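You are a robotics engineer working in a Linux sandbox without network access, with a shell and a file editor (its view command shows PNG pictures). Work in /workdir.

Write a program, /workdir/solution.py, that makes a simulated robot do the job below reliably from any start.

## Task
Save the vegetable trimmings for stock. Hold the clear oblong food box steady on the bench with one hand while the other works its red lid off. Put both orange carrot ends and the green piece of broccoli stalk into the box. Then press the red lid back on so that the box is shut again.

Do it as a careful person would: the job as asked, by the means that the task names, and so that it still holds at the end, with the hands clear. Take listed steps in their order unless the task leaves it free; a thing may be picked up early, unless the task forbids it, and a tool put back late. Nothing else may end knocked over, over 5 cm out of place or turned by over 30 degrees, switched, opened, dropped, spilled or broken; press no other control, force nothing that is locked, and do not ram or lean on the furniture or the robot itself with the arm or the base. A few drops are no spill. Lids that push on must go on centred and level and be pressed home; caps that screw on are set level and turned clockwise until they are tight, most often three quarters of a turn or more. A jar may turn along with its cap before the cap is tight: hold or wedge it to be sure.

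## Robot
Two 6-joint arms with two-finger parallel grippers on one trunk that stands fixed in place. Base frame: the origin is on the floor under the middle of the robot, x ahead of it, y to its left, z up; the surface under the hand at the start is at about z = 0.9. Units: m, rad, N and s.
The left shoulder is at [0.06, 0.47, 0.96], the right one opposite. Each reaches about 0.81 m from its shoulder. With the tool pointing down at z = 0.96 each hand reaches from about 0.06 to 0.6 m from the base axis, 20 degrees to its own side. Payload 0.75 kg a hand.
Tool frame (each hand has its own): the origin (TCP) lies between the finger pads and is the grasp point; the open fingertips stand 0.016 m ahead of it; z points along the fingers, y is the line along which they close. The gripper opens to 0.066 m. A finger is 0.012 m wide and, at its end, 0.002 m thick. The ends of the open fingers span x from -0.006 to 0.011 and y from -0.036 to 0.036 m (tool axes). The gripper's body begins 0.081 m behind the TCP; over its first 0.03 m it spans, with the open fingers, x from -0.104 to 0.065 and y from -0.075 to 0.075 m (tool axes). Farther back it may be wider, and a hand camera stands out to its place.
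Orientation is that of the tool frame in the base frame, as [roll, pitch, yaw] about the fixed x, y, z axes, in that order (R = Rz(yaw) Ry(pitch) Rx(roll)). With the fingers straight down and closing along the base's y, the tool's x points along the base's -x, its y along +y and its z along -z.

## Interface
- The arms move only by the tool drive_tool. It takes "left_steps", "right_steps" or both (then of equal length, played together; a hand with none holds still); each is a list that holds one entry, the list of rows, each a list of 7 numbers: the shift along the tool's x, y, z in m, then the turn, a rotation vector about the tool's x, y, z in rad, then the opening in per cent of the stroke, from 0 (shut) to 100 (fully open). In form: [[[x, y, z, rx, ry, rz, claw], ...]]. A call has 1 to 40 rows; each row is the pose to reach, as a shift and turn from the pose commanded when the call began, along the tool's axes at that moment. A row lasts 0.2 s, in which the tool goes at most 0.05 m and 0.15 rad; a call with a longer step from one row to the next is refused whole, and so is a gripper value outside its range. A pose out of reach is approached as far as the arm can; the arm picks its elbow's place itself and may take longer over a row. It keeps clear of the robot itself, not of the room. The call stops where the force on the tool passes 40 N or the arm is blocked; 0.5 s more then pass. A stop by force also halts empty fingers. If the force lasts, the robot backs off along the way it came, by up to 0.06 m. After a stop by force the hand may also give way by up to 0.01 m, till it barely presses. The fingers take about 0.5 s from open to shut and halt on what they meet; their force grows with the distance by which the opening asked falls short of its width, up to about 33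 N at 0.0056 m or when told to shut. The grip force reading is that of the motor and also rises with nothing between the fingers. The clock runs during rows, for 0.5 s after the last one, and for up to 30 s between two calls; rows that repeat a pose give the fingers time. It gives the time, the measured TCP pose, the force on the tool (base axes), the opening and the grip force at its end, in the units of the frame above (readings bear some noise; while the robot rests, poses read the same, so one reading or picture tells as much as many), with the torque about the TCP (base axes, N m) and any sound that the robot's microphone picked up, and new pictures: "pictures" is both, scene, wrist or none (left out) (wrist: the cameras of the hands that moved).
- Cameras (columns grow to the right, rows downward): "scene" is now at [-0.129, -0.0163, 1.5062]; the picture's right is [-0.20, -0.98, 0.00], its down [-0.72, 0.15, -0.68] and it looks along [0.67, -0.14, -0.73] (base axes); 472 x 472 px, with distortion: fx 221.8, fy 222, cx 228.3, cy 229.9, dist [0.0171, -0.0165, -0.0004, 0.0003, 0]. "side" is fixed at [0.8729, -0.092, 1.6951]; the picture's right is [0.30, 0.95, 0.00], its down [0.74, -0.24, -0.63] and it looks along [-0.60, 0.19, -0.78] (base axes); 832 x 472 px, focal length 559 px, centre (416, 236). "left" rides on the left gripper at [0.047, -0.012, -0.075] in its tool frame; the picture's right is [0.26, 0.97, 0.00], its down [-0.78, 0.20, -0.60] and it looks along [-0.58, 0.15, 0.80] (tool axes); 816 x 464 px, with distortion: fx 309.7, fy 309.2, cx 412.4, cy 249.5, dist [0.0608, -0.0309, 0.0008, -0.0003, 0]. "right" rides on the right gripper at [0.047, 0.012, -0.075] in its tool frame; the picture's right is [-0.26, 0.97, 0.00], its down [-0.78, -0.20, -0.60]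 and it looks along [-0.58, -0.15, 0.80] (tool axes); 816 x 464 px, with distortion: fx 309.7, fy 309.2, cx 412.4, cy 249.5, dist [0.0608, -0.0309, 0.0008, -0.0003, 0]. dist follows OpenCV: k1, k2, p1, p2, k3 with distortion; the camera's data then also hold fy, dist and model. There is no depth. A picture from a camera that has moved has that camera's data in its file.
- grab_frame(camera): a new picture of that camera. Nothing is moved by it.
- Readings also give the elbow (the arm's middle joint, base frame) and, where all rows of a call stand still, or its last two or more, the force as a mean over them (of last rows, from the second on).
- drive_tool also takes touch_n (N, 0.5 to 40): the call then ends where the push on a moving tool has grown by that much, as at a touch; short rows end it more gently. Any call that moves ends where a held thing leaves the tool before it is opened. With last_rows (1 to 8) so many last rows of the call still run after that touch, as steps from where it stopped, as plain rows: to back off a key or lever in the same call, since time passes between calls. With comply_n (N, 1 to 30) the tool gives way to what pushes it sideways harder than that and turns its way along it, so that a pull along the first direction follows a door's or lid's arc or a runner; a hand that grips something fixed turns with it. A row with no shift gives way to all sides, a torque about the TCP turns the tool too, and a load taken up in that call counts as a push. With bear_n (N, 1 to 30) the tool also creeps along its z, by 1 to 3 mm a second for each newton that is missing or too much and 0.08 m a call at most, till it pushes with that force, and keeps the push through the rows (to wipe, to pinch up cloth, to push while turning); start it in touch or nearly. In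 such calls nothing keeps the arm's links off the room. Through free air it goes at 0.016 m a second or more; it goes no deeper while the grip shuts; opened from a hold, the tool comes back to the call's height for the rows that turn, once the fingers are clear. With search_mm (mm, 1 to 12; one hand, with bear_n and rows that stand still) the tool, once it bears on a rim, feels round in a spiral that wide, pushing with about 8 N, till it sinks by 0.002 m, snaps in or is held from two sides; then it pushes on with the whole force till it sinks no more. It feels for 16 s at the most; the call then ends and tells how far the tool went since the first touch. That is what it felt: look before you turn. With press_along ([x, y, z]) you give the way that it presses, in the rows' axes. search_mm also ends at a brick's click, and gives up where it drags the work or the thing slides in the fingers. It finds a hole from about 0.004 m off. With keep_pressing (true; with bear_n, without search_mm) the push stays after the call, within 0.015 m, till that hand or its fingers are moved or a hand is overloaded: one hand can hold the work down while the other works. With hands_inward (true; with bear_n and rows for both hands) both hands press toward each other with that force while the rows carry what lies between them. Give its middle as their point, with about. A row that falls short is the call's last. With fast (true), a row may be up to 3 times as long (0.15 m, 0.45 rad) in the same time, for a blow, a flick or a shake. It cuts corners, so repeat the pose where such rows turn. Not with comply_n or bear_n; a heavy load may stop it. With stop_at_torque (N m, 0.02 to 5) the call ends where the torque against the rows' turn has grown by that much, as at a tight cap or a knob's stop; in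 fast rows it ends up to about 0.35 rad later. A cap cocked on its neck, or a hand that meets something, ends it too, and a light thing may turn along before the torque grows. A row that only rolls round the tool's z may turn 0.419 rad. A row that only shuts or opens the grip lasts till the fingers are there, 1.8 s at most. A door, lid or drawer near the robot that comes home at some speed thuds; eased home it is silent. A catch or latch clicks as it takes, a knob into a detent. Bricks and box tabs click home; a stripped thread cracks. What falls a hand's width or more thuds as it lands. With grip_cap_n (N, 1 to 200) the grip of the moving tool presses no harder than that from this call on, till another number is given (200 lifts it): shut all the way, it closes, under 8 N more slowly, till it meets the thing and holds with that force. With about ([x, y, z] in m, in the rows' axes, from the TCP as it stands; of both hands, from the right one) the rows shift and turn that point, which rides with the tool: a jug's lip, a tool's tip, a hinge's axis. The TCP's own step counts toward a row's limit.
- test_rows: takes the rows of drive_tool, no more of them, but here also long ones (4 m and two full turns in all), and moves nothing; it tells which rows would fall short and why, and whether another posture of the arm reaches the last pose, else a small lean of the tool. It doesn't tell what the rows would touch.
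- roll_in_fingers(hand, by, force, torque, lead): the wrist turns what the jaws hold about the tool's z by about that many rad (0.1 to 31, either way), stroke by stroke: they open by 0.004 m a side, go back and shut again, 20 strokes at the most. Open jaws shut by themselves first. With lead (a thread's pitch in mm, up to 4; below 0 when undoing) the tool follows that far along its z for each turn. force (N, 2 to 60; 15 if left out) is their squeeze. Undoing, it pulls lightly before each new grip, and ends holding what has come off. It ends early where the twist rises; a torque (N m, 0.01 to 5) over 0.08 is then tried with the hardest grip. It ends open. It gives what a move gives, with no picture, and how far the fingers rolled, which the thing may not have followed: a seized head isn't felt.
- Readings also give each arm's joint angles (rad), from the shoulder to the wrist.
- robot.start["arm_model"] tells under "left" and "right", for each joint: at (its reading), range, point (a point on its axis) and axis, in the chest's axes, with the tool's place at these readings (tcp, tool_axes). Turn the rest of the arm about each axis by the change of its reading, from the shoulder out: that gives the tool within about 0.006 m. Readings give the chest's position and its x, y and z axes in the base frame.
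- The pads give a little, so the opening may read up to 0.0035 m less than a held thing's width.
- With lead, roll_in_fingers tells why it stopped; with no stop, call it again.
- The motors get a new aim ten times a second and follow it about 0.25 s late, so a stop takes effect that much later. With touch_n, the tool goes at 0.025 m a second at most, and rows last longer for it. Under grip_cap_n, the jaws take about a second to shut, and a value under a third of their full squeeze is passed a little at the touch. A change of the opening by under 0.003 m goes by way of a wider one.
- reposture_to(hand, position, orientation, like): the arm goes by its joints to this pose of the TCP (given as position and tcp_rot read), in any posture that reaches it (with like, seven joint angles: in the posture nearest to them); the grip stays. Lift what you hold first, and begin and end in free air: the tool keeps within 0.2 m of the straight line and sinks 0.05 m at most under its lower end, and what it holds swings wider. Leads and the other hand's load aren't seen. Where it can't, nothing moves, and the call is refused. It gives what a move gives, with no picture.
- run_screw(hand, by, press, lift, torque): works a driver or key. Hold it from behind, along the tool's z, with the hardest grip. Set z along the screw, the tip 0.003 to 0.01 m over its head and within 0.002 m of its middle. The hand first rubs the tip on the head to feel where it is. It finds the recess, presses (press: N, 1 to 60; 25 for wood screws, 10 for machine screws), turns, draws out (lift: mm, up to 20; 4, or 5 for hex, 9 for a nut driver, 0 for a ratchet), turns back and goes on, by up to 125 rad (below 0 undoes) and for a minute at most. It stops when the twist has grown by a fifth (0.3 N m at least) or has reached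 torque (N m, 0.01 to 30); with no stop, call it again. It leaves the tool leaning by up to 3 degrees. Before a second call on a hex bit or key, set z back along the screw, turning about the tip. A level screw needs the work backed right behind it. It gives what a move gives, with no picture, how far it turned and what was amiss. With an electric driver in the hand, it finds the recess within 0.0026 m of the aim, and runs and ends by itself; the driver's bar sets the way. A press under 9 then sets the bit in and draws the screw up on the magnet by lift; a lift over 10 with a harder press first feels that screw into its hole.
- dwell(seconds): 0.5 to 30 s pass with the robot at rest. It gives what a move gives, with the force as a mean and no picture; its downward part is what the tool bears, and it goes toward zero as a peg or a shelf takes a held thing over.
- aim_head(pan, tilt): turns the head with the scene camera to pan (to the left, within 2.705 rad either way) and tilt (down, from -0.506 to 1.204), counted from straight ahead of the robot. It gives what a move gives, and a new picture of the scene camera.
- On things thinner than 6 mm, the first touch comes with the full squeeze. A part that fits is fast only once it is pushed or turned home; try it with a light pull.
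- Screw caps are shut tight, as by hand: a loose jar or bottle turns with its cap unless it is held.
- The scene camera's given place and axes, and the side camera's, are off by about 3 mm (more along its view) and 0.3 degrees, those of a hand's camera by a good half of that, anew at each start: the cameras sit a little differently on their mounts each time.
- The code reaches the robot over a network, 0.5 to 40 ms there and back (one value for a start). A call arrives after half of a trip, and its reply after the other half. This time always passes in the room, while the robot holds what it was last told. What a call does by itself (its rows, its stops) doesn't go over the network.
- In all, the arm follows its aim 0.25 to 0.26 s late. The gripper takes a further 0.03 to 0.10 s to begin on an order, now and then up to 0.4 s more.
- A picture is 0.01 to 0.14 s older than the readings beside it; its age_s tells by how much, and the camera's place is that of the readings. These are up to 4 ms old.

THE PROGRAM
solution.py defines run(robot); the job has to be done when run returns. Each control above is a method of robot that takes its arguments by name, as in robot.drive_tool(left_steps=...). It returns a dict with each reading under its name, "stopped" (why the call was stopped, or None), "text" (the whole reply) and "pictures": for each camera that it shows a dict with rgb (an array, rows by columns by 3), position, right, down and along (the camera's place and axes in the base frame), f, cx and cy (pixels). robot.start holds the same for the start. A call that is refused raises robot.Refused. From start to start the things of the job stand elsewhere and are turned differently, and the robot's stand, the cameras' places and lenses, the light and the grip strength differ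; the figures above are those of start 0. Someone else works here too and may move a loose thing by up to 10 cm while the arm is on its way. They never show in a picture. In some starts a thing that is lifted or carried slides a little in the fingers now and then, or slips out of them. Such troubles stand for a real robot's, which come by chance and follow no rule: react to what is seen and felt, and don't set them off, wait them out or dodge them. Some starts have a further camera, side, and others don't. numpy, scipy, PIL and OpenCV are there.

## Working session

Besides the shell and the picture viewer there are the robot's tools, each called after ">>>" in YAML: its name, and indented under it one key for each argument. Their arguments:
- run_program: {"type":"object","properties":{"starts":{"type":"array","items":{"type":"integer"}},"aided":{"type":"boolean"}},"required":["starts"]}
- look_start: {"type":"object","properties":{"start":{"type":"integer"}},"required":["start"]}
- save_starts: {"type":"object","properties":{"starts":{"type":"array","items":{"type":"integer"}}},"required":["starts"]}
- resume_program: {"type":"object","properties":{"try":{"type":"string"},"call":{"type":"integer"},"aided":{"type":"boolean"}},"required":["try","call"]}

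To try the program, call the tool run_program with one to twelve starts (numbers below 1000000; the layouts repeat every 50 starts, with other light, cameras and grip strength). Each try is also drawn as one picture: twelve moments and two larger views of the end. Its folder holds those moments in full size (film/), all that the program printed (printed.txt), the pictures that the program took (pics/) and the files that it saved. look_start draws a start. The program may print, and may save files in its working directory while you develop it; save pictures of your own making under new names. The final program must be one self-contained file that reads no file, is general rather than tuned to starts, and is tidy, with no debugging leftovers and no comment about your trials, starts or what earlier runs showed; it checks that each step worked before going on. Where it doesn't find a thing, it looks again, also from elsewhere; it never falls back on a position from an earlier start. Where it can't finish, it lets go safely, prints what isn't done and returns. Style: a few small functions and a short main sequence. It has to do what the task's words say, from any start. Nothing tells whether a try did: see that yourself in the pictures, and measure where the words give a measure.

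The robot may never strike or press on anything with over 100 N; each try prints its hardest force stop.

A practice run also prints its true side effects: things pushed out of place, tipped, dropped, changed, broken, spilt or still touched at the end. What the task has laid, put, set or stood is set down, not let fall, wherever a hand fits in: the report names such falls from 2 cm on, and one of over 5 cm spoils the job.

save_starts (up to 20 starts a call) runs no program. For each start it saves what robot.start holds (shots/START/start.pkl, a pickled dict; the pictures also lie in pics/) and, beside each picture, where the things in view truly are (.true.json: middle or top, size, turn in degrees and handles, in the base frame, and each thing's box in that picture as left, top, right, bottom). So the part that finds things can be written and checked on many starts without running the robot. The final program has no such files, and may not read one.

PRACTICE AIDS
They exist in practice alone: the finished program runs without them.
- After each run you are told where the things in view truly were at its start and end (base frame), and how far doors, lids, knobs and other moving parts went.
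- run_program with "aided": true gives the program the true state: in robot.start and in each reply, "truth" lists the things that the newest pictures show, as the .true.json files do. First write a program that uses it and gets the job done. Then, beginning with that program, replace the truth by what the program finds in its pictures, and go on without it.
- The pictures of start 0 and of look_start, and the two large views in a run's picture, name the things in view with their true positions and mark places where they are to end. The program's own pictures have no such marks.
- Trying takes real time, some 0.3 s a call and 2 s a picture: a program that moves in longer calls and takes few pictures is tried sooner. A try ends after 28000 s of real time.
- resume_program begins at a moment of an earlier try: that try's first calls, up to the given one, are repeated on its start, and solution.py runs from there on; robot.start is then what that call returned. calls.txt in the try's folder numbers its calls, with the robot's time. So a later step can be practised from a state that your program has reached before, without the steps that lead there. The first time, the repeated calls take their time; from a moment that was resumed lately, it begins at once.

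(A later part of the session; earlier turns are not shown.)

```bash
cd /workdir && cat src/a_geometry.py src/b_shapes.py src/d_arms.py
```

```text
"""Opens the food box, puts the vegetable trimmings in and presses the lid back on.

Units are m, rad and N, or degrees where a name says so. A hand's pose is that of the point
between its fingertips. The box's frame has its origin on the bench under its middle, the lid's
in the middle of its top; x runs along them to the robot's right, y away from the robot.
"""
import re
from collections import namedtuple
from copy import copy
from itertools import product

import cv2
import numpy as np
from scipy.optimize import least_squares
from scipy.spatial.transform import Rotation

UP = np.array([0.0, 0.0, 1.0])
BENCH = 0.9
RIM = 0.061                  # heights over the bench: the open box's rim,
LID_SHUT = 0.068             # the lid's top on the box,
LID_LYING = 0.027            # and the lid's top on the bench
CARRY = BENCH + 0.105        # fingertips this high take a load over the box
STROKE = 0.066
TIP = np.array([0.0032, 0.0, 0.0166])    # the fingertips, seen from the TCP


class Trouble(Exception):
    """A step has not worked; it can be begun again."""


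def check(condition, trouble):
    if not condition:
        raise Trouble(trouble)


# ---------------------------------------------------------------------------------- geometry

def turn(vector):
    return cv2.Rodrigues(np.asarray(vector, float))[0]


def turn_deg(x=0, y=0, z=0):
    return Rotation.from_euler("xyz", [x, y, z], degrees=True).as_matrix()


def aim(heading_deg, slope_deg, roll_deg=0):
    """Orientation of fingers that point along a heading and down; unrolled, the camera is below."""
    return turn_deg(y=90 + slope_deg, z=heading_deg) @ turn_deg(z=roll_deg)


class Pose:
    """A position p and an orientation R; @ applies it to another pose or to points."""

    def __init__(self, p=(0, 0, 0), R=np.eye(3)):
        self.p, self.R = np.array(p, float), R

    def __matmul__(self, other):
        if isinstance(other, Pose):
            return Pose(self @ other.p, self.R @ other.R)
        return np.asarray(other, float) @ self.R.T + self.p

    def inverse(self):
        return Pose(-self.p @ self.R, self.R.T)

    def moved(self, shift=(0, 0, 0), by=(0, 0, 0), about=None):
        """Shifted, and turned by a rotation vector about a point, in the base's axes."""
        about, R = self.p if about is None else about, turn(by)
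        return Pose(about + shift + R @ (self.p - about), R @ self.R)

    def backed(self, distance):
        return self @ Pose(-distance * UP)

    def at_height(self, z):
        return Pose([*self.p[:2], z], self.R)

    def way_to(self, other):
        return np.r_[other.p - self.p, Rotation.from_matrix(other.R @ self.R.T).as_rotvec()]

    def distance(self, other):
        """Measured along the bench."""
        return np.linalg.norm(other.p[:2] - self.p[:2])

    @property
    def yaw_deg(self):
        return np.degrees(np.arctan2(self.R[1, 0], self.R[0, 0]))


def on_bench(x, y, yaw_deg=0):
    return Pose([x, y, BENCH], turn_deg(z=yaw_deg))


def oblong(a, b, radius, z=0.0, count=120):
    """Evenly spaced points round a rounded rectangle of half sides a and b, and their normals."""
    angle = np.radians(np.r_[np.add.outer([0, 90, 180, 270], np.linspace(0, 90, 31)).ravel(), 360])
    sx, sy = np.repeat([(1, 1), (-1, 1), (-1, -1), (1, -1), (1, 1)], [31, 31, 31, 31, 1], axis=0).T
    x, y = sx * (a - radius) + radius * np.cos(angle), sy * (b - radius) + radius * np.sin(angle)
    run = np.r_[0, np.cumsum(np.hypot(np.diff(x), np.diff(y)))]
    x, y, angle = (np.interp((np.arange(count) + 0.5) / count * run[-1], run, v) for v in (x, y, angle))
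    return np.column_stack([x, y, 0 * x + z]), np.column_stack([np.cos(angle), np.sin(angle), 0 * x])


def solid(*rings):
    return np.vstack([oblong(*ring, count=36)[0] for ring in rings])


# ------------------------------------------------------------------------------------ shapes

Colour = namedtuple("Colour", "hues_deg saturation chroma")     # the least saturation; chroma at its most vivid
Kind = namedtuple("Kind", "name colour half_sides radius points")
Thing = namedtuple("Thing", "kind pose")

CARROT = Kind("carrot end", Colour((12, 42), 0.25, 70), (.016, .016), .016,
              solid((.016, .016, .016, 0), (.015, .015, .015, .0115), (.006, .006, .006, .017)))
STALK = Kind("broccoli stalk", Colour((58, 110), 0.2, 33), (.0225, .011), .003,
             solid((.0197, .0082, .002, 0), (.0225, .011, .004, .003), (.0225, .011, .004, .015),
                   (.0197, .0082, .002, .018)))
LID = Kind("lid", Colour((-25, 11), 0.33, 50), (.085, .0493), .031,
           solid((.083, .047, .029, 0), (.085, .0493, .031, -.002), (.085, .0493, .031, -.017),
                 (.085, .025, .001, -LID_LYING)))
BOX = Kind("box", None, (.085, .0493), .02, solid((.071, .036, .018, 0), (.085, .0493, .031, LID_SHUT)))
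TRIMMINGS = {CARROT.name: 2, STALK.name: 1}
BOX_RINGS = (.081, .045, .027, RIM), (.0755, .0395, .0215, RIM), (.069, .033, .017, .002)


def outside_by(local, half_sides, radius):
    """How far points lie outside a rounded rectangle, seen from above; below zero inside it."""
    over = np.abs(local[..., :2]) - half_sides + radius
    return np.linalg.norm(np.maximum(over, 0), axis=-1) + np.minimum(over.max(-1), 0) - radius


def gap(things, points):
    """The least distance of the points from the upright prisms round the things."""
    gaps = [1.0]
    for kind, pose in things:
        local = pose.inverse() @ points
        over = local[..., 2] - kind.points[:, 2].max()
        gaps.append(np.maximum(outside_by(local, kind.half_sides, kind.radius), over).min())
    return min(gaps)


def wall_room(box, points):
    """How far the points that are lower than the box's rim stay from its sloping walls."""
    local = box.inverse() @ points
    local = local[local[:, 2] < RIM + 0.004]
    return (0.1 * local[:, 2] - outside_by(local, BOX_RINGS[2][:2], BOX_RINGS[2][2])).min()


def finger_corners(side, opening, depths):
    """A finger's four long edges at these depths behind its tip, in the hand's frame."""
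    d = np.asarray(depths)[:, None]
    y = side * (opening / 2 + 0.0002)
    return [[x, y + side * out, 0] + d * [flare, side * spread, -1]
            for (x, flare), (out, spread) in product(((.0049, .205), (-.0048, -.361)), ((.003, .415), (0, .099)))]


def hand_points(opening):
    """Points on the fingers, on the front of the gripper's body and on its cameras."""
    depths = np.linspace(0, 0.08, 17)
    fingers = [edge for side in (1, -1) for edge in finger_corners(side, opening, depths)]
    rail = list(product((-.035, .03), np.linspace(-.075, .075, 9), [-.097]))
    cameras = list(product(np.linspace(-.107, .062, 10), (-.03, -.01, .01, .03), (-.097, -.12)))
    return np.vstack(fingers + [rail, cameras])


def edge_arrays(edges):
    return np.array(edges, float).transpose(1, 0, 2)


def finger_edges(eye):
    """Like every edge model: points, tangents and outward ways of the outline seen from eye."""
    edges = []
    for side in (1, -1):
        near, _, _, far = finger_corners(side, STROKE, np.linspace(0.002, 0.03, 15))
        edges += [(p, near[1] - near[0], [1, 0, 0]) for p in near]
        edges += [(p, far[1] - far[0], [0, -side, 0]) for p in far]
        edges += [([x, side * 0.0332, 0], [1, 0, 0], [0, -side, 0]) for x in np.linspace(-.0032, .0033, 8)]
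    return edge_arrays(edges)


def box_edges(eye):
    rings = [oblong(*ring, count=70) for ring in BOX_RINGS]
    return edge_arrays([(p, np.cross(UP, n), n) for points, normals in rings for p, n in zip(points, normals)])


def tab_edges(eye, end):
    outer, inner, half = end * 0.0847, end * 0.0835, 0.0252
    x = outer if eye[2] > -0.026 else inner
    edges = [([x, y, -LID_LYING], [0, 1, 0], -UP) for y in np.linspace(-0.9, 0.9, 14) * half]
    return edges + [([inner if y * eye[1] > half else outer, y * half, z - LID_LYING], UP, [0, y, 0])
                    for y in (1, -1) for z in (.0015, .003, .0045, .006)]


def lid_edges(eye):
    skirt, bevel_down, bevel_in = 0.017, 0.0018, 0.0024
    ring, normals = oblong(*LID.half_sides, LID.radius)
    tangents, facing = np.cross(UP, normals), ((eye - ring) * normals).sum(1)
    side_seen, top_seen = facing > 0, eye[2] > 0
    bevel_seen = facing * bevel_down + (eye[2] + bevel_down) * bevel_in > 0
    hem, edges = side_seen & (eye[2] > -skirt), []
    if abs(eye[0]) > 0.088:
        end = np.sign(eye[0])
        hem &= (end * ring[:, 0] < 0.07) | (np.abs(ring[:, 1]) > 0.029)
        edges += tab_edges(eye, end)
    for i in np.flatnonzero(side_seen != np.roll(side_seen, 1)):
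        p = ring[i] + (ring[i - 1] - ring[i]) * facing[i] / (facing[i] - facing[i - 1])
        edges += [(p - UP * share * skirt, UP, normals[i]) for share in (.25, .45, .65, .85)]
    for points, seen in ((ring - UP * bevel_down, side_seen != bevel_seen),
                         (ring - normals * bevel_in, bevel_seen != top_seen)):
        edges += zip(points[seen], tangents[seen], normals[seen] + UP)
    return edge_arrays(edges + [(p - UP * skirt, t, -UP) for p, t in zip(ring[hem], tangents[hem])])


# -------------------------------------------------------------------------------------- arms

JOINTS = [0, 1, 3, 4, 5, 6]                                      # the readings of the six joints that move
DEAD_BAND = np.array([2.5, 15.5, 5.5, 2.5, 3.0, 2.0]) * 1e-3     # friction stops each joint this far short
ERROR_SPREAD = np.r_[np.radians([1.5, 1.5, 1.5, 4, 3, 3]), 0.008, 0.008, 0.005]     # joints, then shoulder
ELBOW, WRIST = 2, 4


def orientation(axes):
    return Rotation.from_matrix(np.transpose(axes)).as_matrix()


class Chain:
    """An arm's kinematics, from the joints to the fingertips."""

    def __init__(self, start, name):
        model = {key: np.array(value) for key, value in start["arm_model"][name].items()}
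        chest = Pose(start["chest position"], orientation(start["chest axes"]))
        self.zero, self.points = model["at"][JOINTS], chest @ model["point"][JOINTS]
        axes = model["axis"][JOINTS] @ chest.R.T
        self.axes = axes / np.linalg.norm(axes, axis=1, keepdims=True)
        self.tips = chest @ Pose(model["tcp"], orientation(model["tool_axes"])) @ Pose(TIP)
        self.low, self.high = model["range"][JOINTS].T + [[0.08], [-0.08]]
        self.low[[ELBOW, WRIST]] = 0.9, 0.13      # a straight elbow reads false forces, a straight wrist jerks

    def forward(self, q):
        link, axes, points = Pose(), [], []
        for axis, point, angle in zip(self.axes, self.points, q - self.zero):
            axes.append(link.R @ axis)
            points.append(link @ point)
            link = link @ Pose().moved(by=axis * angle, about=point)
        tips = link @ self.tips
        return tips, np.vstack([np.cross(axes, tips.p - points).T, np.transpose(axes)])

    def solve(self, pose, q):
        """Joint angles near q that give the pose, or None."""
        for _ in range(40):
            tips, jacobian = self.forward(q)
            miss = tips.way_to(pose)
            if np.abs(miss).max() < 2e-5:
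                return q
            step = np.linalg.solve(jacobian.T @ jacobian + 1e-6 * np.eye(6), jacobian.T @ miss)
            q = q + step * min(1, 0.4 / np.abs(step).max())
        return None

    def posture(self, pose):
        """Joint angles that give the pose with the elbow up and the wrist bent down, or None."""
        shoulder, elbow, wrist = self.points[[1, ELBOW, WRIST]]
        stretch = np.linalg.norm(pose @ (self.tips.inverse() @ wrist) - shoulder)
        if stretch > np.linalg.norm(elbow - shoulder) + np.linalg.norm(wrist - elbow) - 0.002:
            return None
        heading = np.arctan2(*(pose.p - shoulder)[1::-1])
        q = self.solve(pose, np.array([heading, 0, 1.5, 0, 1.2, 0]))
        if q is not None and q[WRIST] < 0:
            q = self.solve(pose, q * [1, 1, 1, 1, -1, 1] + [0, 0, 0, np.pi, 0, np.pi])
        return None if q is None else (q + np.pi) % (2 * np.pi) - np.pi


class Hand:
    """One arm. Its poses are true ones: errors holds what its readings have been found to be off by."""

    def __init__(self, rig, name):
        self.rig, self.name, self.chain = rig, name, Chain(rig.robot.start, name)
        self.shoulder = Pose(self.chain.points[0])
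        self.errors, self.refuge = np.zeros(9), None      # refuge: where its load can be let go
        self.mount, self.mount_share = None, 0
        self.opening, self.sag, self.command = STROKE, np.zeros(6), self.read_pose()
        self.read_joints()

    def reading(self, key):
        return self.rig.reply[f"{self.name}_{key}"]

    def read_pose(self):
        return Pose(self.reading("position"), Rotation.from_euler("xyz", self.reading("tcp_rot")).as_matrix()) @ Pose(TIP)

    def read_joints(self):
        rounded = np.array(self.reading("joint angles"))[JOINTS]
        exact = self.chain.solve(self.read_pose(), rounded)
        self.q = rounded if exact is None else exact

    def pose_at(self, q, errors=None):
        errors = self.errors if errors is None else errors
        return self.chain.forward(q + errors[:6])[0].moved(errors[6:])

    @property
    def pose(self):
        return self.pose_at(self.q)

    @property
    def width(self):
        return self.reading("grip_width")

    def posture(self, pose):
        """The readings of the joints at a pose, or None."""
        q = self.chain.posture(pose.moved(-self.errors[6:]))
        return None if q is None else q - self.errors[:6]

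    def ease(self, *poses):
        """The least room that a joint has left at these poses; below zero if one is out of reach."""
        postures = [self.posture(pose) for pose in poses]
        return min(-1 if q is None else np.minimum(q - self.chain.low, self.chain.high - q).min() for q in postures)

    def leaning(self, pose):
        """The pose with the hand leant toward the shoulder, or away, as far as it takes to reach it."""
        axis = np.cross(pose.p - self.shoulder.p, UP)
        for angle in np.radians(sorted(range(-21, 50, 3), key=abs)):
            leant = pose.moved(by=axis / np.linalg.norm(axis) * angle)
            if self.ease(leant) > 0:
                return leant
        raise Trouble(f"the {self.name} hand cannot reach its place")

    def drive(self, poses, **options):
        """Commands these poses one after the other, in as many rows as they take."""
        steps = []
        for before, after in zip([self.command] + poses, poses):
            way = before.way_to(after)
            count = 1 + int(max(np.linalg.norm(way[:3]) / 0.042, np.linalg.norm(way[3:]) / 0.13))
            steps += [before.moved(*np.split(way * (i + 1) / count, 2)) for i in range(count)]
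        for first in range(0, len(steps), 40):
            part, tcp = steps[first:first + 40], self.command @ Pose(-TIP)
            rows = [[*Pose().way_to(tcp.inverse() @ step @ Pose(-TIP)).tolist(), 100 * self.opening / STROKE] for step in part]
            stopped = self.rig.call("drive_tool", **{f"{self.name}_steps": [rows]}, **options)["stopped"]
            self.command = self.read_pose() if stopped else part[-1]
            self.read_joints()
            check(not stopped, f"the {self.name} hand was stopped: {stopped}")

    def path_to(self, goal, step):
        """Joint angles along the straight line to goal; a wide turn goes the way of the joints."""
        start, end = self.pose, self.posture(goal)
        check(self.ease(goal) > -0.06, f"the {self.name} hand cannot reach its place")
        way, swing = start.way_to(goal), end - self.q
        count = 1 + int(max(np.linalg.norm(way[:3]) / step, np.abs(swing).max() / 0.11))
        path = []
        for share in np.arange(1, count + 1) / count:
            q, pose = self.q + swing * share + self.errors[:6], start.moved(*np.split(way * share, 2))
            if np.abs(swing).max() > 1:
                pose = Pose(pose.p, self.chain.forward(q)[0].R)
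            exact = self.chain.solve(pose.moved(-self.errors[6:]), q)
            path.append((q if exact is None else exact) - self.errors[:6])
        return path

    def go(self, goal, step=0.03, touching=False):
        """Goes to goal, aiming past it by each joint's sag and dead band."""
        start, path = self.q, self.path_to(goal, step)
        aimed, signs, commands = self.chain.solve(self.command, start), np.zeros(6), []
        lead = self.sag if aimed is None else aimed - start
        for before, q in zip([start] + path, path):
            turning = np.abs(q - before) > 0.0015 / len(path)
            signs = np.where(turning, np.sign(q - before), signs)
            lead = np.where(turning, self.sag + signs * DEAD_BAND, lead)
            commands.append(self.chain.forward(q + lead)[0])
        self.drive(commands)
        if not touching:
            lag = path[-1] + lead - self.q
            self.sag = np.where(np.abs(self.q - start) > 0.004, lag - signs * DEAD_BAND,
                                np.clip(self.sag, lag - DEAD_BAND, lag + DEAD_BAND))

    def shove(self, shift):
        """Shifts the command, whatever the hand meets."""
        self.drive([self.command.moved(shift)])

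    def jaws(self, opening, force=200, rows=3):
        self.opening = float(min(opening, STROKE))
        self.drive([self.command] * rows, grip_cap_n=force)

    def look(self):
        """A new view from the hand. The open fingertips in it tell how the camera truly sits."""
        view, pose = self.rig.view(self.name), self.pose
        if self.mount is None:
            self.mount = self.read_pose().inverse() @ view.pose
        view.pose = pose @ self.mount
        if self.mount_share < 0.97 and self.width > STROKE - 0.001:
            fit = fit_edges(view, finger_edges, leaves_dark, pose, [0.002] * 3 + [0.004] * 3, (20, 12, 6, 3), view.pose.p)
            if fit.share > max(self.mount_share, 0.6):
                self.mount, self.mount_share = fit.pose.inverse() @ view.pose, fit.share
                view.pose = pose @ self.mount
        for side in (1, -1):
            view.hide(pose @ np.vstack(finger_corners(side, self.width, (0, 0.03, 0.06))))
        return view

    def learn_errors(self, sightings, lid):
        """Fits the errors to sightings (joint angles, pose from the camera) of the lid; gives the worst miss."""
        def misses(errors):
            ways = [lid.way_to(self.pose_at(q, errors) @ self.mount @ seen) for q, seen in sightings]
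            return np.r_[np.ravel(ways / np.repeat([0.0012, 0.02], 3)), errors / ERROR_SPREAD]

        result = least_squares(misses, self.errors, x_scale=ERROR_SPREAD, loss="soft_l1", f_scale=2)
        self.errors = result.x
        return np.abs(result.fun[:-9]).max()

    def rise(self):
        if self.pose.p[2] < CARRY - 0.005:
            self.go(self.leaning(self.pose.at_height(CARRY)), step=0.015)

    def travel(self, goal):
        """Goes up, across and down, so that the fingers and their load pass over everything."""
        self.rise()
        if goal.p[2] < CARRY:
            self.go(self.leaning(goal.at_height(CARRY)))
        self.go(self.leaning(goal))

    def release(self):
        """Opens a little and draws the fingers back."""
        self.jaws(self.width + 0.009)
        self.refuge = None
        if self.pose.p[2] < CARRY - 0.005:
            self.go(self.leaning(self.pose.backed(0.05)), step=0.008, touching=True)

    def rest(self):
        """Goes where it hides nothing from the head's camera."""
        home = Pose(self.shoulder.p * [0, 1, 0] + [0.28, 0, BENCH + 0.24], aim(0, 90))
        self.rise()
        self.opening = STROKE
        if np.abs(self.pose.way_to(home)).max() > 0.1:
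            self.go(home, step=0.04)


class Rig:
    """The robot, and what is known of the job."""

    def __init__(self, robot):
        self.robot, self.reply = robot, robot.start
        self.left, self.right = Hand(self, "left"), Hand(self, "right")
        self.lid, self.box, self.shut = None, None, True
        self.stowed = 0      # trimmings in the box, where one may hide another

    def call(self, tool, **arguments):
        reply = getattr(self.robot, tool)(**arguments)
        self.reply = {**self.reply, **reply}
        for sound in re.findall(r"\b(pop|snap)\b", reply["text"]):
            self.shut = sound == "snap"
        return reply

    def view(self, camera):
        return View(self.call("grab_frame", camera=camera)["pictures"][camera])

    def overview(self):
        self.right.rest()
        self.left.rest()
        return self.view("scene")
```

```bash
cd /workdir && cat src/h_main.py src/e_looking.py
```

```text
# ------------------------------------------------------------------------------------ the job

def find_box(rig):
    calibrate(rig)
    rig.box = on_bench(*rig.lid.p[:2], rig.lid.yaw_deg)


def let_go(rig):
    """Sets down what a hand carries and takes both hands away."""
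    for hand in (rig.right, rig.left):
        if hand.refuge and hand.width > 0.006:
            if hand.refuge.distance(hand.pose) > 0.03:
                hand.travel(hand.refuge.moved(0.02 * UP))
            hand.go(hand.refuge, step=0.005, touching=True)
        hand.release()
        hand.rest()


def persist(rig, step, tries):
    """Runs a step till it works, letting go after each trouble."""
    for _ in range(tries):
        try:
            step(rig)
            return True
        except (Trouble, rig.robot.Refused) as trouble:
            print(f"{step.__name__}: {trouble}")
            if step is not let_go:
                persist(rig, let_go, 3)
    return False


def run(robot):
    rig = Rig(robot)
    steps = [(find_box, "find the box"), (open_box, "take the lid off"),
             (fill_box, "put the trimmings in"), (shut_box, "press the lid on")]
    for index, (step, _) in enumerate(steps):
        if not persist(rig, step, 6):
            print("Not done:", ", ".join(words for _, words in steps[index:]))
            return
    persist(rig, let_go, 3)
    print("The trimmings are in the box and the box is shut.")
# ----------------------------------------------------------------------------------- looking

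HEAD_TURNS = ((-0.2, 0.9), (0.3, 0.9), (-0.7, 0.9), (-0.2, 0.6))
LID_LOOKOUTS = {     # in the lid's frame
    "right": [Pose([0, -0.03, 0.12], aim(90, 85)), Pose([0, -0.05, 0.07], aim(90, 65)), Pose([0.1, 0, 0.06], aim(180, 60)),
              Pose([-0.03, 0, 0.1], aim(180, 90, 180)), Pose([-0.06, 0, 0.06], aim(180, 65, 180))],
    "left": [Pose([-0.16, 0, 0.09], aim(0, 58)), Pose([-0.14, -0.04, 0.07], aim(25, 52)),
             Pose([-0.14, 0.03, 0.06], aim(-20, 48))]}
BOX_LOOKOUT = Pose([0, -0.018, 0.115], aim(90, 88))
SEARCH_SHIFTS = ((0, 0, 0), (-0.05, -0.03, 0.05), (0.06, 0.05, 0.03), (-0.03, 0.13, 0.05), (0.06, -0.08, 0.03))


def spot_lid(rig, height, height_spread):
    """Finds the lid roughly with the head's camera."""
    last, within = (Pose(), 0.7) if rig.lid is None else (rig.lid, 0.3)
    for turned in (None, *HEAD_TURNS):
        if turned:
            rig.call("aim_head", pan=turned[0], tilt=turned[1])
        lid = nearest(find_things(rig.overview(), LID, BENCH + height, height_spread), last, within)
        if lid:
            rig.lid = lid.pose
            return lid.pose
    raise Trouble("the lid is not to be seen")


def see_lid(hand, guess, tilt_spread=0.01):
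    lid = fit_lid(hand.look(), guess, hand.pose.p, tilt_spread)
    check(lid, "the lid is not where it should be")
    hand.rig.lid = lid
    return lid


def find_lid(rig):
    """The exact pose of the lid, wherever it lies."""
    guess = spot_lid(rig, (LID_SHUT + LID_LYING) / 2, 0.03)
    rig.right.travel(on_bench(*guess.p[:2], guess.yaw_deg) @ Pose([0, -0.03, 0.15], aim(90, 85)))
    return see_lid(rig.right, guess, 0.1)


def calibrate(rig):
    """Each hand looks at the lid from several sides, and learns from it where it truly is."""
    lid = spot_lid(rig, LID_SHUT, 0.001)
    for hand in (rig.right, rig.left):
        sightings, miss = [], 0
        for lookout in LID_LOOKOUTS[hand.name]:
            hand.travel(lid @ lookout)
            view = hand.look()
            seen = fit_lid(view, lid, hand.pose.p, 0.06)
            if seen:
                sightings.append((hand.q, view.pose.inverse() @ seen))
                miss = hand.learn_errors(sightings, lid)
        check(len(sightings) >= len(LID_LOOKOUTS[hand.name]) - 1 and miss < 3, "the views of the lid do not agree")
        hand.rest()
    check(spot_lid(rig, LID_SHUT, 0.001).distance(lid) < 0.005, "the box has been moved")


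def see_box(rig):
    """Finds the box from above, open or shut, and gives the view."""
    hand = rig.right
    for shift in SEARCH_SHIFTS:
        for _ in range(2):
            hand.travel((rig.box @ BOX_LOOKOUT).moved(shift))
            view = hand.look()
            box = fit_lid(view, rig.box.moved(LID_SHUT * UP), None, 0.01) if rig.shut else fit_box(view, rig.box)
            if not box:
                break
            last, rig.box, shift = rig.box, on_bench(*box.p[:2], box.yaw_deg), (0, 0, 0)
            if box.distance(last) < 0.025:
                return view
    raise Trouble("the box is not to be seen")


def trimmings_in(view, box):
    found = find_things(view, CARROT, BENCH) + find_things(view, STALK, BENCH)
    return sorted((thing for thing in found if thing.pose.distance(box) < 0.42), key=lambda thing: thing.pose.distance(box))


def add_missing(known, found):
    """Adds to known those of found that are new, up to the number that there is of each kind."""
    for thing in found:
        alike = [other for other in known if other.kind is thing.kind]
        if len(alike) < TRIMMINGS[thing.kind.name] and not nearest(alike, thing.pose, 0.025):
            known.append(thing)


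Stock = namedtuple("Stock", "inside outside room_at")


def take_stock(rig):
    """Where all the trimmings are, and where the bench is free."""
    overview = rig.overview()
    from_above = trimmings_in(see_box(rig), rig.box)

    def in_box(thing):
        return not rig.shut and outside_by(rig.box.inverse() @ thing.pose.p, BOX.half_sides, BOX.radius) < -0.015

    known = []
    add_missing(known, filter(in_box, from_above))
    add_missing(known, trimmings_in(overview, rig.box) + from_above)
    for shift in SEARCH_SHIFTS[1:]:
        if len(known) < sum(TRIMMINGS.values()):
            rig.right.travel((rig.box @ BOX_LOOKOUT).moved(shift))
            add_missing(known, trimmings_in(rig.right.look(), rig.box))
    inside, outside = list(filter(in_box, known)), [thing for thing in known if not in_box(thing)]
    check(len(outside) + max(len(inside), rig.stowed) >= sum(TRIMMINGS.values()), "a trimming is not to be seen")
    rig.stowed = sum(TRIMMINGS.values()) - len(outside)
    return Stock(inside, outside, bench_room(overview, rig.box))
```

```bash
cd /workdir && cat src/c_pictures.py src/f_trimmings.py
```

```text
# ---------------------------------------------------------------------------------- pictures

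class View:
    """A picture, with its colour cast taken out, and the camera that took it."""

    def __init__(self, picture):
        rgb = picture["rgb"].astype(np.float32)
        low, high = rgb.min(-1), rgb.max(-1)
        grey = np.median(rgb[(low > 0.7 * high) & (low > 40) & (high < 235)], axis=0)
        self.rgb = rgb * (grey.mean() / grey).astype(np.float32)
        axes = np.column_stack([picture["right"], picture["down"], picture["along"]])
        self.pose = Pose(picture["position"], Rotation.from_matrix(axes).as_matrix())
        self.focal = np.array([picture["f"], picture.get("fy", picture["f"])])
        self.centre = np.array([picture["cx"], picture["cy"]])
        self.distortion = np.array(picture.get("dist", np.zeros(5)), float)
        self.hidden = np.zeros(rgb.shape[:2], np.uint8)
        hue, self.saturation, self.value = cv2.split(cv2.cvtColor(self.rgb, cv2.COLOR_RGB2HSV))
        self.hue = (hue + 60) % 360 - 60

    def project(self, points):
        local = self.pose.inverse() @ points
        x, y = np.moveaxis(local[..., :2] / np.maximum(local[..., 2:], 1e-3), -1, 0)
        k1, k2, p1, p2, k3 = self.distortion
        r2 = np.minimum(x * x + y * y, 3.0)
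        k = 1 + r2 * (k1 + r2 * (k2 + r2 * k3))
        bent = [x * k + 2 * p1 * x * y + p2 * (r2 + 2 * x * x), y * k + 2 * p2 * x * y + p1 * (r2 + 2 * y * y)]
        return np.stack(bent, -1) * self.focal + self.centre

    def on_plane(self, pixel, z):
        """The point at height z that a pixel shows; None if it looks too flat for that."""
        lens = np.vstack([np.column_stack([np.diag(self.focal), self.centre]), UP])
        ray = self.pose.R @ [*cv2.undistortPoints(np.array([[pixel]], float), lens, self.distortion).ravel(), 1]
        return self.pose.p + ray * (z - self.pose.p[2]) / ray[2] if ray[2] < -0.2 else None

    def hide(self, points):
        hull = cv2.convexHull(np.clip(self.project(points), -9999, 9999).round().astype(np.int32))
        cv2.fillConvexPoly(self.hidden, hull, 1)
        cv2.polylines(self.hidden, [hull], True, 1, 9)

    def shows(self, pixels, unless=None):
        blocked = self.hidden if unless is None else self.hidden | unless
        u, v = np.moveaxis(np.clip(np.round(pixels), -1, 9999).astype(int), -1, 0)
        height, width = blocked.shape
        return (u > 3) & (u < width - 4) & (v > 3) & (v < height - 4) & (blocked[v % height, u % width] == 0)

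    def sample(self, pixels):
        return cv2.remap(self.rgb, pixels.astype(np.float32), None, cv2.INTER_LINEAR, borderMode=cv2.BORDER_REPLICATE)

    def patches(self, colour):
        """The outlines of the patches of a colour."""
        (low, high), saturation, chroma = colour
        mask = (self.hue > low) & (self.hue < high) & (self.saturation > saturation) & (self.value > 25)
        mask = cv2.morphologyEx(mask.astype(np.uint8), cv2.MORPH_OPEN, np.ones((2, 2), np.uint8))
        labels = cv2.connectedComponents(mask)[1]
        vivid = np.isin(labels, labels[(mask > 0) & (self.saturation * self.value > chroma)])
        outlines = cv2.findContours(vivid.astype(np.uint8), cv2.RETR_EXTERNAL, cv2.CHAIN_APPROX_NONE)[0]
        return [outline[:, 0] - 0.5 for outline in outlines if len(outline) > 8]


def plan_grid(middle, span, cell):
    """Points of a level square about middle; columns run along the base's x, rows along its y."""
    x, y = np.meshgrid(*[np.arange(-span, span + cell / 2, cell)] * 2)
    return middle + np.stack([x, y, 0 * x], -1)


def redness(rgb):
    return (rgb[..., 0] - rgb[..., 1:].mean(-1)) / (rgb.sum(-1) + 25)


def leaves_red(inner, outer):
    a, b = redness(inner), redness(outer)
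    return (a - b) * (a > 0.1) * (b < 0.6 * a) / 0.06


def leaves_dark(inner, outer):
    a, b = np.sqrt(inner.max(-1)), np.sqrt(outer.max(-1))
    return (b - a) * (a < 9.5) / 1.5


def changes_shade(inner, outer):
    return np.minimum(np.abs((inner - outer).mean(-1)) / 3, 6)


def find_steps(view, pixels, normals, reach, contrast):
    """How far along each normal the clearest step in colour lies, and whether there is one."""
    along, half = np.arange(-reach - 3, reach + 3.01, 0.5), 5
    middles, rows = along[half:-half], np.arange(len(pixels))
    lines = view.sample(pixels[:, None] + normals[:, None] * along[:, None])
    steps = contrast(lines[:, :-2 * half], lines[:, 2 * half:])
    best = np.argmax(steps * np.exp(-0.3 * (middles / reach) ** 2), axis=1)
    window = lines[rows[:, None], best[:, None] + np.arange(2 * half + 1)]
    window = window - window[:, -2:].mean(1, keepdims=True)
    inner = window[:, :2].mean(1, keepdims=True)
    share = np.clip((window * inner).sum(-1) / ((inner ** 2).sum(-1) + 1e-6), 0, 1)
    return middles[best] + (share.sum(1) - half - 0.5) / 2, steps[rows, best] > 1


Fit = namedtuple("Fit", "hits share pose")


def fit_edges(view, model, contrast, guess, spread, reaches, about=None, nudge=(0, 0, 0)):
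    """Moves guess, which may be off by spread (m, rad), till the model's edges lie on the picture's."""
    x, prior = np.r_[nudge, 0, 0, 0.0], np.array(spread) ** -2.0

    def placed(x):
        return guess.moved(x[:3], x[3:], about)

    for reach in reaches:
        pose = placed(x)
        points, tangents, outward = model(pose.inverse() @ view.pose.p)
        pixels = view.project(pose @ points)
        along, out = (view.project(pose @ (points + 1e-4 * way)) - pixels for way in (tangents, outward))
        normals = along[:, ::-1] * [1, -1] / (np.linalg.norm(along, axis=1, keepdims=True) + 1e-12)
        normals *= np.sign((normals * out).sum(1, keepdims=True))
        offsets, found = find_steps(view, pixels, normals, reach, contrast)
        targets = pixels + normals * offsets[:, None]
        found &= view.shows(targets)
        if found.sum() < 10:
            return Fit(0, 0, guess)

        def misses(x):
            return ((view.project(placed(x) @ points) - targets) * normals).sum(1)[found]

        for scale in np.maximum(reach / np.array([4, 6, 8, 10]), 0.6):
            miss = misses(x)
            slopes = np.column_stack([(misses(x + step) - miss) / 1e-5 for step in np.eye(6) * 1e-5])
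            weighted = slopes.T * 0.25 / (1 + (miss / scale) ** 2)
            x = x - np.linalg.solve(weighted @ slopes + np.diag(prior), weighted @ miss + prior * x)
    hits = (np.abs(miss) < 1.2).sum()
    return Fit(hits, hits / max(view.shows(pixels).sum(), hits, 1), placed(x))


def fit_outline(view, kind, outline, guess, spread, slack):
    """Fits a shape to the free sides of a patch of colour; None unless they match."""
    ways = oblong(1, 1, 1, count=24)[1][:, :2]
    extent = outline @ ways.T
    covers = (view.value < 55) | (view.saturation > 0.4)
    free = view.shows(outline[extent.argmax(0)] + 3 * ways, unless=covers)
    if free.sum() < 10:
        return None

    def misses(x):
        pixels = view.project(guess.moved(x[:3] * spread[:3], x[3:] * spread[3:]) @ kind.points)
        return np.r_[((pixels @ ways.T).max(0) - extent.max(0) - 0.4)[free], x]

    result = least_squares(misses, np.zeros(6), loss="soft_l1", max_nfev=30)
    miss, size = np.sqrt(np.mean(result.fun[:-6] ** 2)), np.ptp(extent, axis=0).mean()
    pose = guess.moved(result.x[:3] * spread[:3], result.x[3:] * spread[3:])
    return Fit(-result.cost, free.mean(), pose) if miss < 0.6 + slack * size else None


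def hull_area(pixels):
    return cv2.contourArea(cv2.convexHull(pixels.astype(np.float32)))


def halves(outline):
    centred = outline - outline.mean(0)
    side = centred @ np.linalg.svd(centred, full_matrices=False)[2][0] > 0
    return outline[side], outline[~side]


def find_things(view, kind, z, height_spread=0.001, tilt_spread=0.001, slack=0.035):
    """All things of a kind in a picture; z is the height at which their frames are expected."""
    spread = np.array([0.2, 0.2, height_spread, tilt_spread, tilt_spread, 3])
    outlines, things = view.patches(kind.colour), []
    while outlines:
        outline = outlines.pop()
        middle = view.on_plane(outline.mean(0), z)
        if middle is None:
            continue
        guesses = [Pose(middle, turn_deg(z=yaw)) for yaw in (-90, -30, -150)[:1 if kind is CARROT else 3]]
        size = hull_area(outline) / hull_area(view.project(guesses[0] @ kind.points))
        if kind is CARROT and 1.6 < size < 2.8:     # two that touch
            outlines += halves(outline)
        elif 0.2 < size < 2:
            fits = [fit for fit in (fit_outline(view, kind, outline, guess, spread, slack) for guess in guesses) if fit]
            if fits:
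                pose = max(fits, key=lambda fit: fit.hits).pose
                things.append(Thing(kind, pose @ Pose(R=turn_deg(z=180 * (pose.R[1, 0] > 0)))))
    return things


def nearest(things, pose, within):
    thing = min(things, key=lambda thing: thing.pose.distance(pose), default=None)
    return thing if thing and thing.pose.distance(pose) < within else None


def fit_lid(view, guess, about, tilt_spread):
    """The lid's exact pose, if it is in the picture; about is the point where guess is best."""
    spread, reaches = [0.005] * 3 + [tilt_spread] * 2 + [0.05], (16, 10, 6, 4, 3, 3)
    starts = [(guess, nudge * 0.005) for nudge in np.vstack([np.zeros(3), np.eye(3), -np.eye(3)])]
    starts += [(thing.pose, np.zeros(3)) for thing in find_things(view, LID, guess.p[2], 0.02, tilt_spread)]
    fit = max((fit_edges(view, lid_edges, leaves_red, start, spread, reaches, about, nudge)
               for start, nudge in starts), key=lambda fit: fit.hits)
    return fit.pose if fit.hits > 30 and fit.share > 0.55 else None


def search_rim(view, near):
    """The place within a hand's length of near where edges run most like the box's rim."""
    cell, grid = 0.0015, plan_grid(near.p + RIM * UP, 0.21, 0.0015)
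    pixels = view.project(grid)
    shade = cv2.GaussianBlur(view.sample(pixels).mean(-1), (0, 0), 0.8)
    slope = cv2.Sobel(shade, cv2.CV_32F, 1, 0) + 1j * cv2.Sobel(shade, cv2.CV_32F, 0, 1)
    usable = cv2.erode(view.shows(pixels).astype(np.uint8), np.ones((3, 3), np.uint8))
    grain = usable * slope ** 2 / (np.abs(slope) ** 2 + 15 ** 2)     # an edge's direction, without its sign
    points, normals = (np.vstack(part) for part in zip(*[oblong(*ring) for ring in BOX_RINGS[:2]]))
    best = (-np.inf, near)
    for yaw in range(-180, 0, 3):
        R, stencil = turn_deg(z=yaw), np.zeros((121, 121), complex)
        u, v = (60 + points @ R.T / cell)[:, :2].round().astype(int).T
        stencil[v, u] = (normals @ R.T @ [1, 1j, 0]) ** 2
        score = sum(cv2.filter2D(part(grain).astype(np.float32), -1, part(stencil), borderType=cv2.BORDER_CONSTANT)
                    for part in (np.real, np.imag))
        _, top, _, (u, v) = cv2.minMaxLoc(cv2.GaussianBlur(score, (0, 0), 0.8))
        if top > best[0]:
            best = top, on_bench(*grid[v, u, :2], yaw)
    return best[1]


def fit_box(view, near):
    """The open box's pose, from the faint edges of its flange and floor; None if they are not seen."""
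    view = copy(view)
    view.hidden = view.hidden | cv2.dilate((view.saturation > 0.27).astype(np.uint8), np.ones((7, 7), np.uint8))
    guess = search_rim(view, near)
    sight = (view.pose.p - guess.p) / np.linalg.norm(view.pose.p - guess.p)
    fit = max((fit_edges(view, box_edges, changes_shade, guess, [0.004] * 3 + [0.01, 0.01, 0.03], (4, 3, 2, 2),
                         guess.p + RIM * UP, sight * nudge) for nudge in (0, 0.004, -0.004)), key=lambda fit: fit.hits)
    return fit.pose if fit.hits > 60 and fit.share > 0.45 else None


def bench_room(view, middle):
    """A function that tells how far points stay from anything that is not bare bench."""
    cell, grid = 0.005, plan_grid(on_bench(*middle.p[:2]).p, 0.5, 0.005)
    pixels = view.project(grid)
    plan = cv2.medianBlur(view.sample(pixels), 5)
    rough = cv2.morphologyEx(plan, cv2.MORPH_GRADIENT, np.ones((3, 3))).max(-1)
    plain = (rough < 0.16 * plan.max(-1)) & view.shows(pixels)
    areas = cv2.connectedComponents(plain.astype(np.uint8), connectivity=4)[1]
    close = plain & (np.linalg.norm(grid - grid[100, 100], axis=-1) < 0.18)
    bare = areas == np.bincount(areas[close]).argmax()
    room = cv2.distanceTransform(bare.astype(np.uint8), cv2.DIST_L2, 5) * cell

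    def room_at(points):
        u, v = np.clip(np.round((points - grid[0, 0])[..., :2] / cell), 0, 200).astype(int).T
        return room[v, u].T

    return room_at


# ------------------------------------------------------------------------------ the trimmings

PLAY = 0.018     # the jaws open this much wider than what they take


def free_spot(stock, footprint, wish, usable, swings_deg=(0,)):
    """The usable pose nearest to wish at which a footprint lies on bare bench."""
    shifts = sorted(plan_grid(np.zeros(3), 0.3, 0.015).reshape(-1, 3), key=np.linalg.norm)
    for shift, swing in product(shifts, np.radians(swings_deg)):
        spot = wish.moved(shift, swing * UP)
        points = spot @ footprint
        if stock.room_at(points).min() > 0.025 and gap(stock.outside, points) > 0.035 and usable(spot):
            return spot
    raise Trouble("there is no free place on the bench")


def width_in(thing, grasp):
    return np.ptp((grasp.inverse() @ thing.kind.points)[:, 1])


def plan_grasp(hand, thing, obstacles, most_tilt_deg):
    """The most upright grasp, in the thing's frame, that the hand reaches and has room for; or None."""
    ways = [range(0, 360, 30)] if thing.kind is CARROT else [(0, 180), (90, 270)]
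    for headings, tilt in product(ways, range(0, most_tilt_deg + 1, 6)):
        rated = []
        for heading, roll in product(headings, (0, 180)):
            grasp = Pose(0.0095 * UP, aim(heading, 90 - tilt, roll)).backed(-0.0055)
            way_in = [(thing.pose @ grasp).backed(distance) for distance in (0, 0.03)]
            points = hand_points(width_in(thing, grasp) + PLAY)
            room = gap(obstacles, np.vstack([pose @ points for pose in way_in]))
            if room > 0.004 and hand.ease(*way_in) > 0.05:
                rated.append((100 * min(room, 0.02) - 0.4 * abs(hand.posture(way_in[0])[-1]), grasp))
        if rated:
            return max(rated, key=lambda pair: pair[0])[1]
    return None


def see_trimming(hand, thing):
    found = find_things(hand.look(), thing.kind, thing.pose.p[2], 0.002, slack=0.12)
    seen = nearest(found, thing.pose, 0.022)
    check(seen, f"the {thing.kind.name} is not where it was")
    swing = 0 if thing.kind is CARROT else (seen.pose.yaw_deg - thing.pose.yaw_deg + 90) % 180 - 90
    return Thing(thing.kind, Pose(seen.pose.p, turn_deg(z=thing.pose.yaw_deg + swing)))


def pick(hand, thing, grasp):
    hand.rise()
    hand.opening = width_in(thing, grasp) + PLAY
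    hand.travel((thing.pose @ grasp).backed(0.08))
    for distance in (0.03, 0):
        thing = see_trimming(hand, thing)
        hand.go((thing.pose @ grasp).backed(distance), step=0.008)
    hand.jaws(0, force=12, rows=7)
    check(0.012 < hand.width < width_in(thing, grasp) + 0.005, f"the fingers have missed the {thing.kind.name}")
    hand.refuge = hand.pose.moved(0.001 * UP)
    hand.rise()
    check(hand.width > 0.012, f"the {thing.kind.name} has slipped out")


def set_down(hand, place):
    hand.travel(place.moved(0.02 * UP))
    hand.go(place, step=0.005, touching=True)
    hand.release()


def plan_drop(rig, load, inside):
    """Where in the box the right hand can let go of its load (points in its frame), clear of the rest."""
    points, rated = np.vstack([load, hand_points(rig.right.width + 0.01)]), []
    for x, lean, pitch in product(np.linspace(-0.036, 0.036, 7), range(-24, 25, 12), (0, 12)):
        place = rig.box @ Pose([x, 0, 0], turn_deg(y=lean) @ aim(90, 90 - pitch))
        place = place.moved((BENCH + 0.007 - (place @ points)[:, 2].min()) * UP)
        room = gap(inside, place @ load) if inside else abs(x)
        while gap(inside, place @ points) < -0.002:
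            place = place.moved(0.002 * UP)
        if wall_room(rig.box, place @ points) > 0.005:
            rated.append((room - place.p[2] - 0.0002 * (abs(lean) + pitch), place))
    for _, place in sorted(rated, key=lambda pair: -pair[0]):
        if rig.right.ease(place, place.moved(RIM * UP)) > 0:
            return place
    raise Trouble("the right hand cannot reach into the box")


def obstacles_round(rig, stock, thing):
    return [Thing(BOX, rig.box), Thing(LID, rig.lid)] + [other for other in stock.outside if other is not thing]


def move_aside(rig, stock, thing, keep_clear=None):
    """Lays a trimming where the right hand can take it, and away from the points keep_clear."""
    obstacles = obstacles_round(rig, stock, thing)
    plans = ((hand, plan_grasp(hand, thing, obstacles, tilt)) for hand, tilt in ((rig.right, 30), (rig.left, 48), (rig.right, 48)))
    hand, grasp = next((plan for plan in plans if plan[1]), (None, None))
    check(hand, f"no hand can get at the {thing.kind.name}")
    points = hand_points(width_in(thing, grasp) + PLAY)

    def usable(spot):
        laid = Thing(thing.kind, spot)
        return ((keep_clear is None or gap([laid], keep_clear) > 0.025) and gap(obstacles, spot @ grasp @ points) > 0.015
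                and hand.ease(spot @ grasp) > 0.05 and plan_grasp(rig.right, laid, obstacles, 24))

    spot = free_spot(stock, thing.kind.points, thing.pose, usable, (0, 45, -45, 90, -90))
    if hand is rig.left:
        rig.right.rest()
    pick(hand, thing, grasp)
    set_down(hand, (spot @ grasp).moved(0.002 * UP))


def put_in_box(rig, stock, thing, grasp):
    pick(rig.right, thing, grasp)
    see_box(rig)
    check(rig.right.width > 0.012, f"the {thing.kind.name} has slipped out")
    place = plan_drop(rig, grasp.inverse() @ thing.kind.points, stock.inside)
    rig.right.travel(place.moved((RIM + 0.01) * UP))
    rig.right.go(place, step=0.008, touching=True)
    rig.right.jaws(rig.right.width + 0.007)
    rig.right.refuge = None
    rig.stowed += 1
    rig.right.go(place.moved(RIM * UP), step=0.01, touching=True)


def fill_box(rig):
    for _ in range(9):
        stock = take_stock(rig)
        if not stock.outside:
            return
        plans = [(thing, plan_grasp(rig.right, thing, obstacles_round(rig, stock, thing), 36))
                 for thing in sorted(stock.outside, key=lambda thing: thing.kind is STALK)]
        thing, grasp = next((plan for plan in plans if plan[1]), plans[0])
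        if grasp:
            put_in_box(rig, stock, thing, grasp)
        else:
            move_aside(rig, stock, thing)
    raise Trouble("the trimmings do not stay in the box")
```

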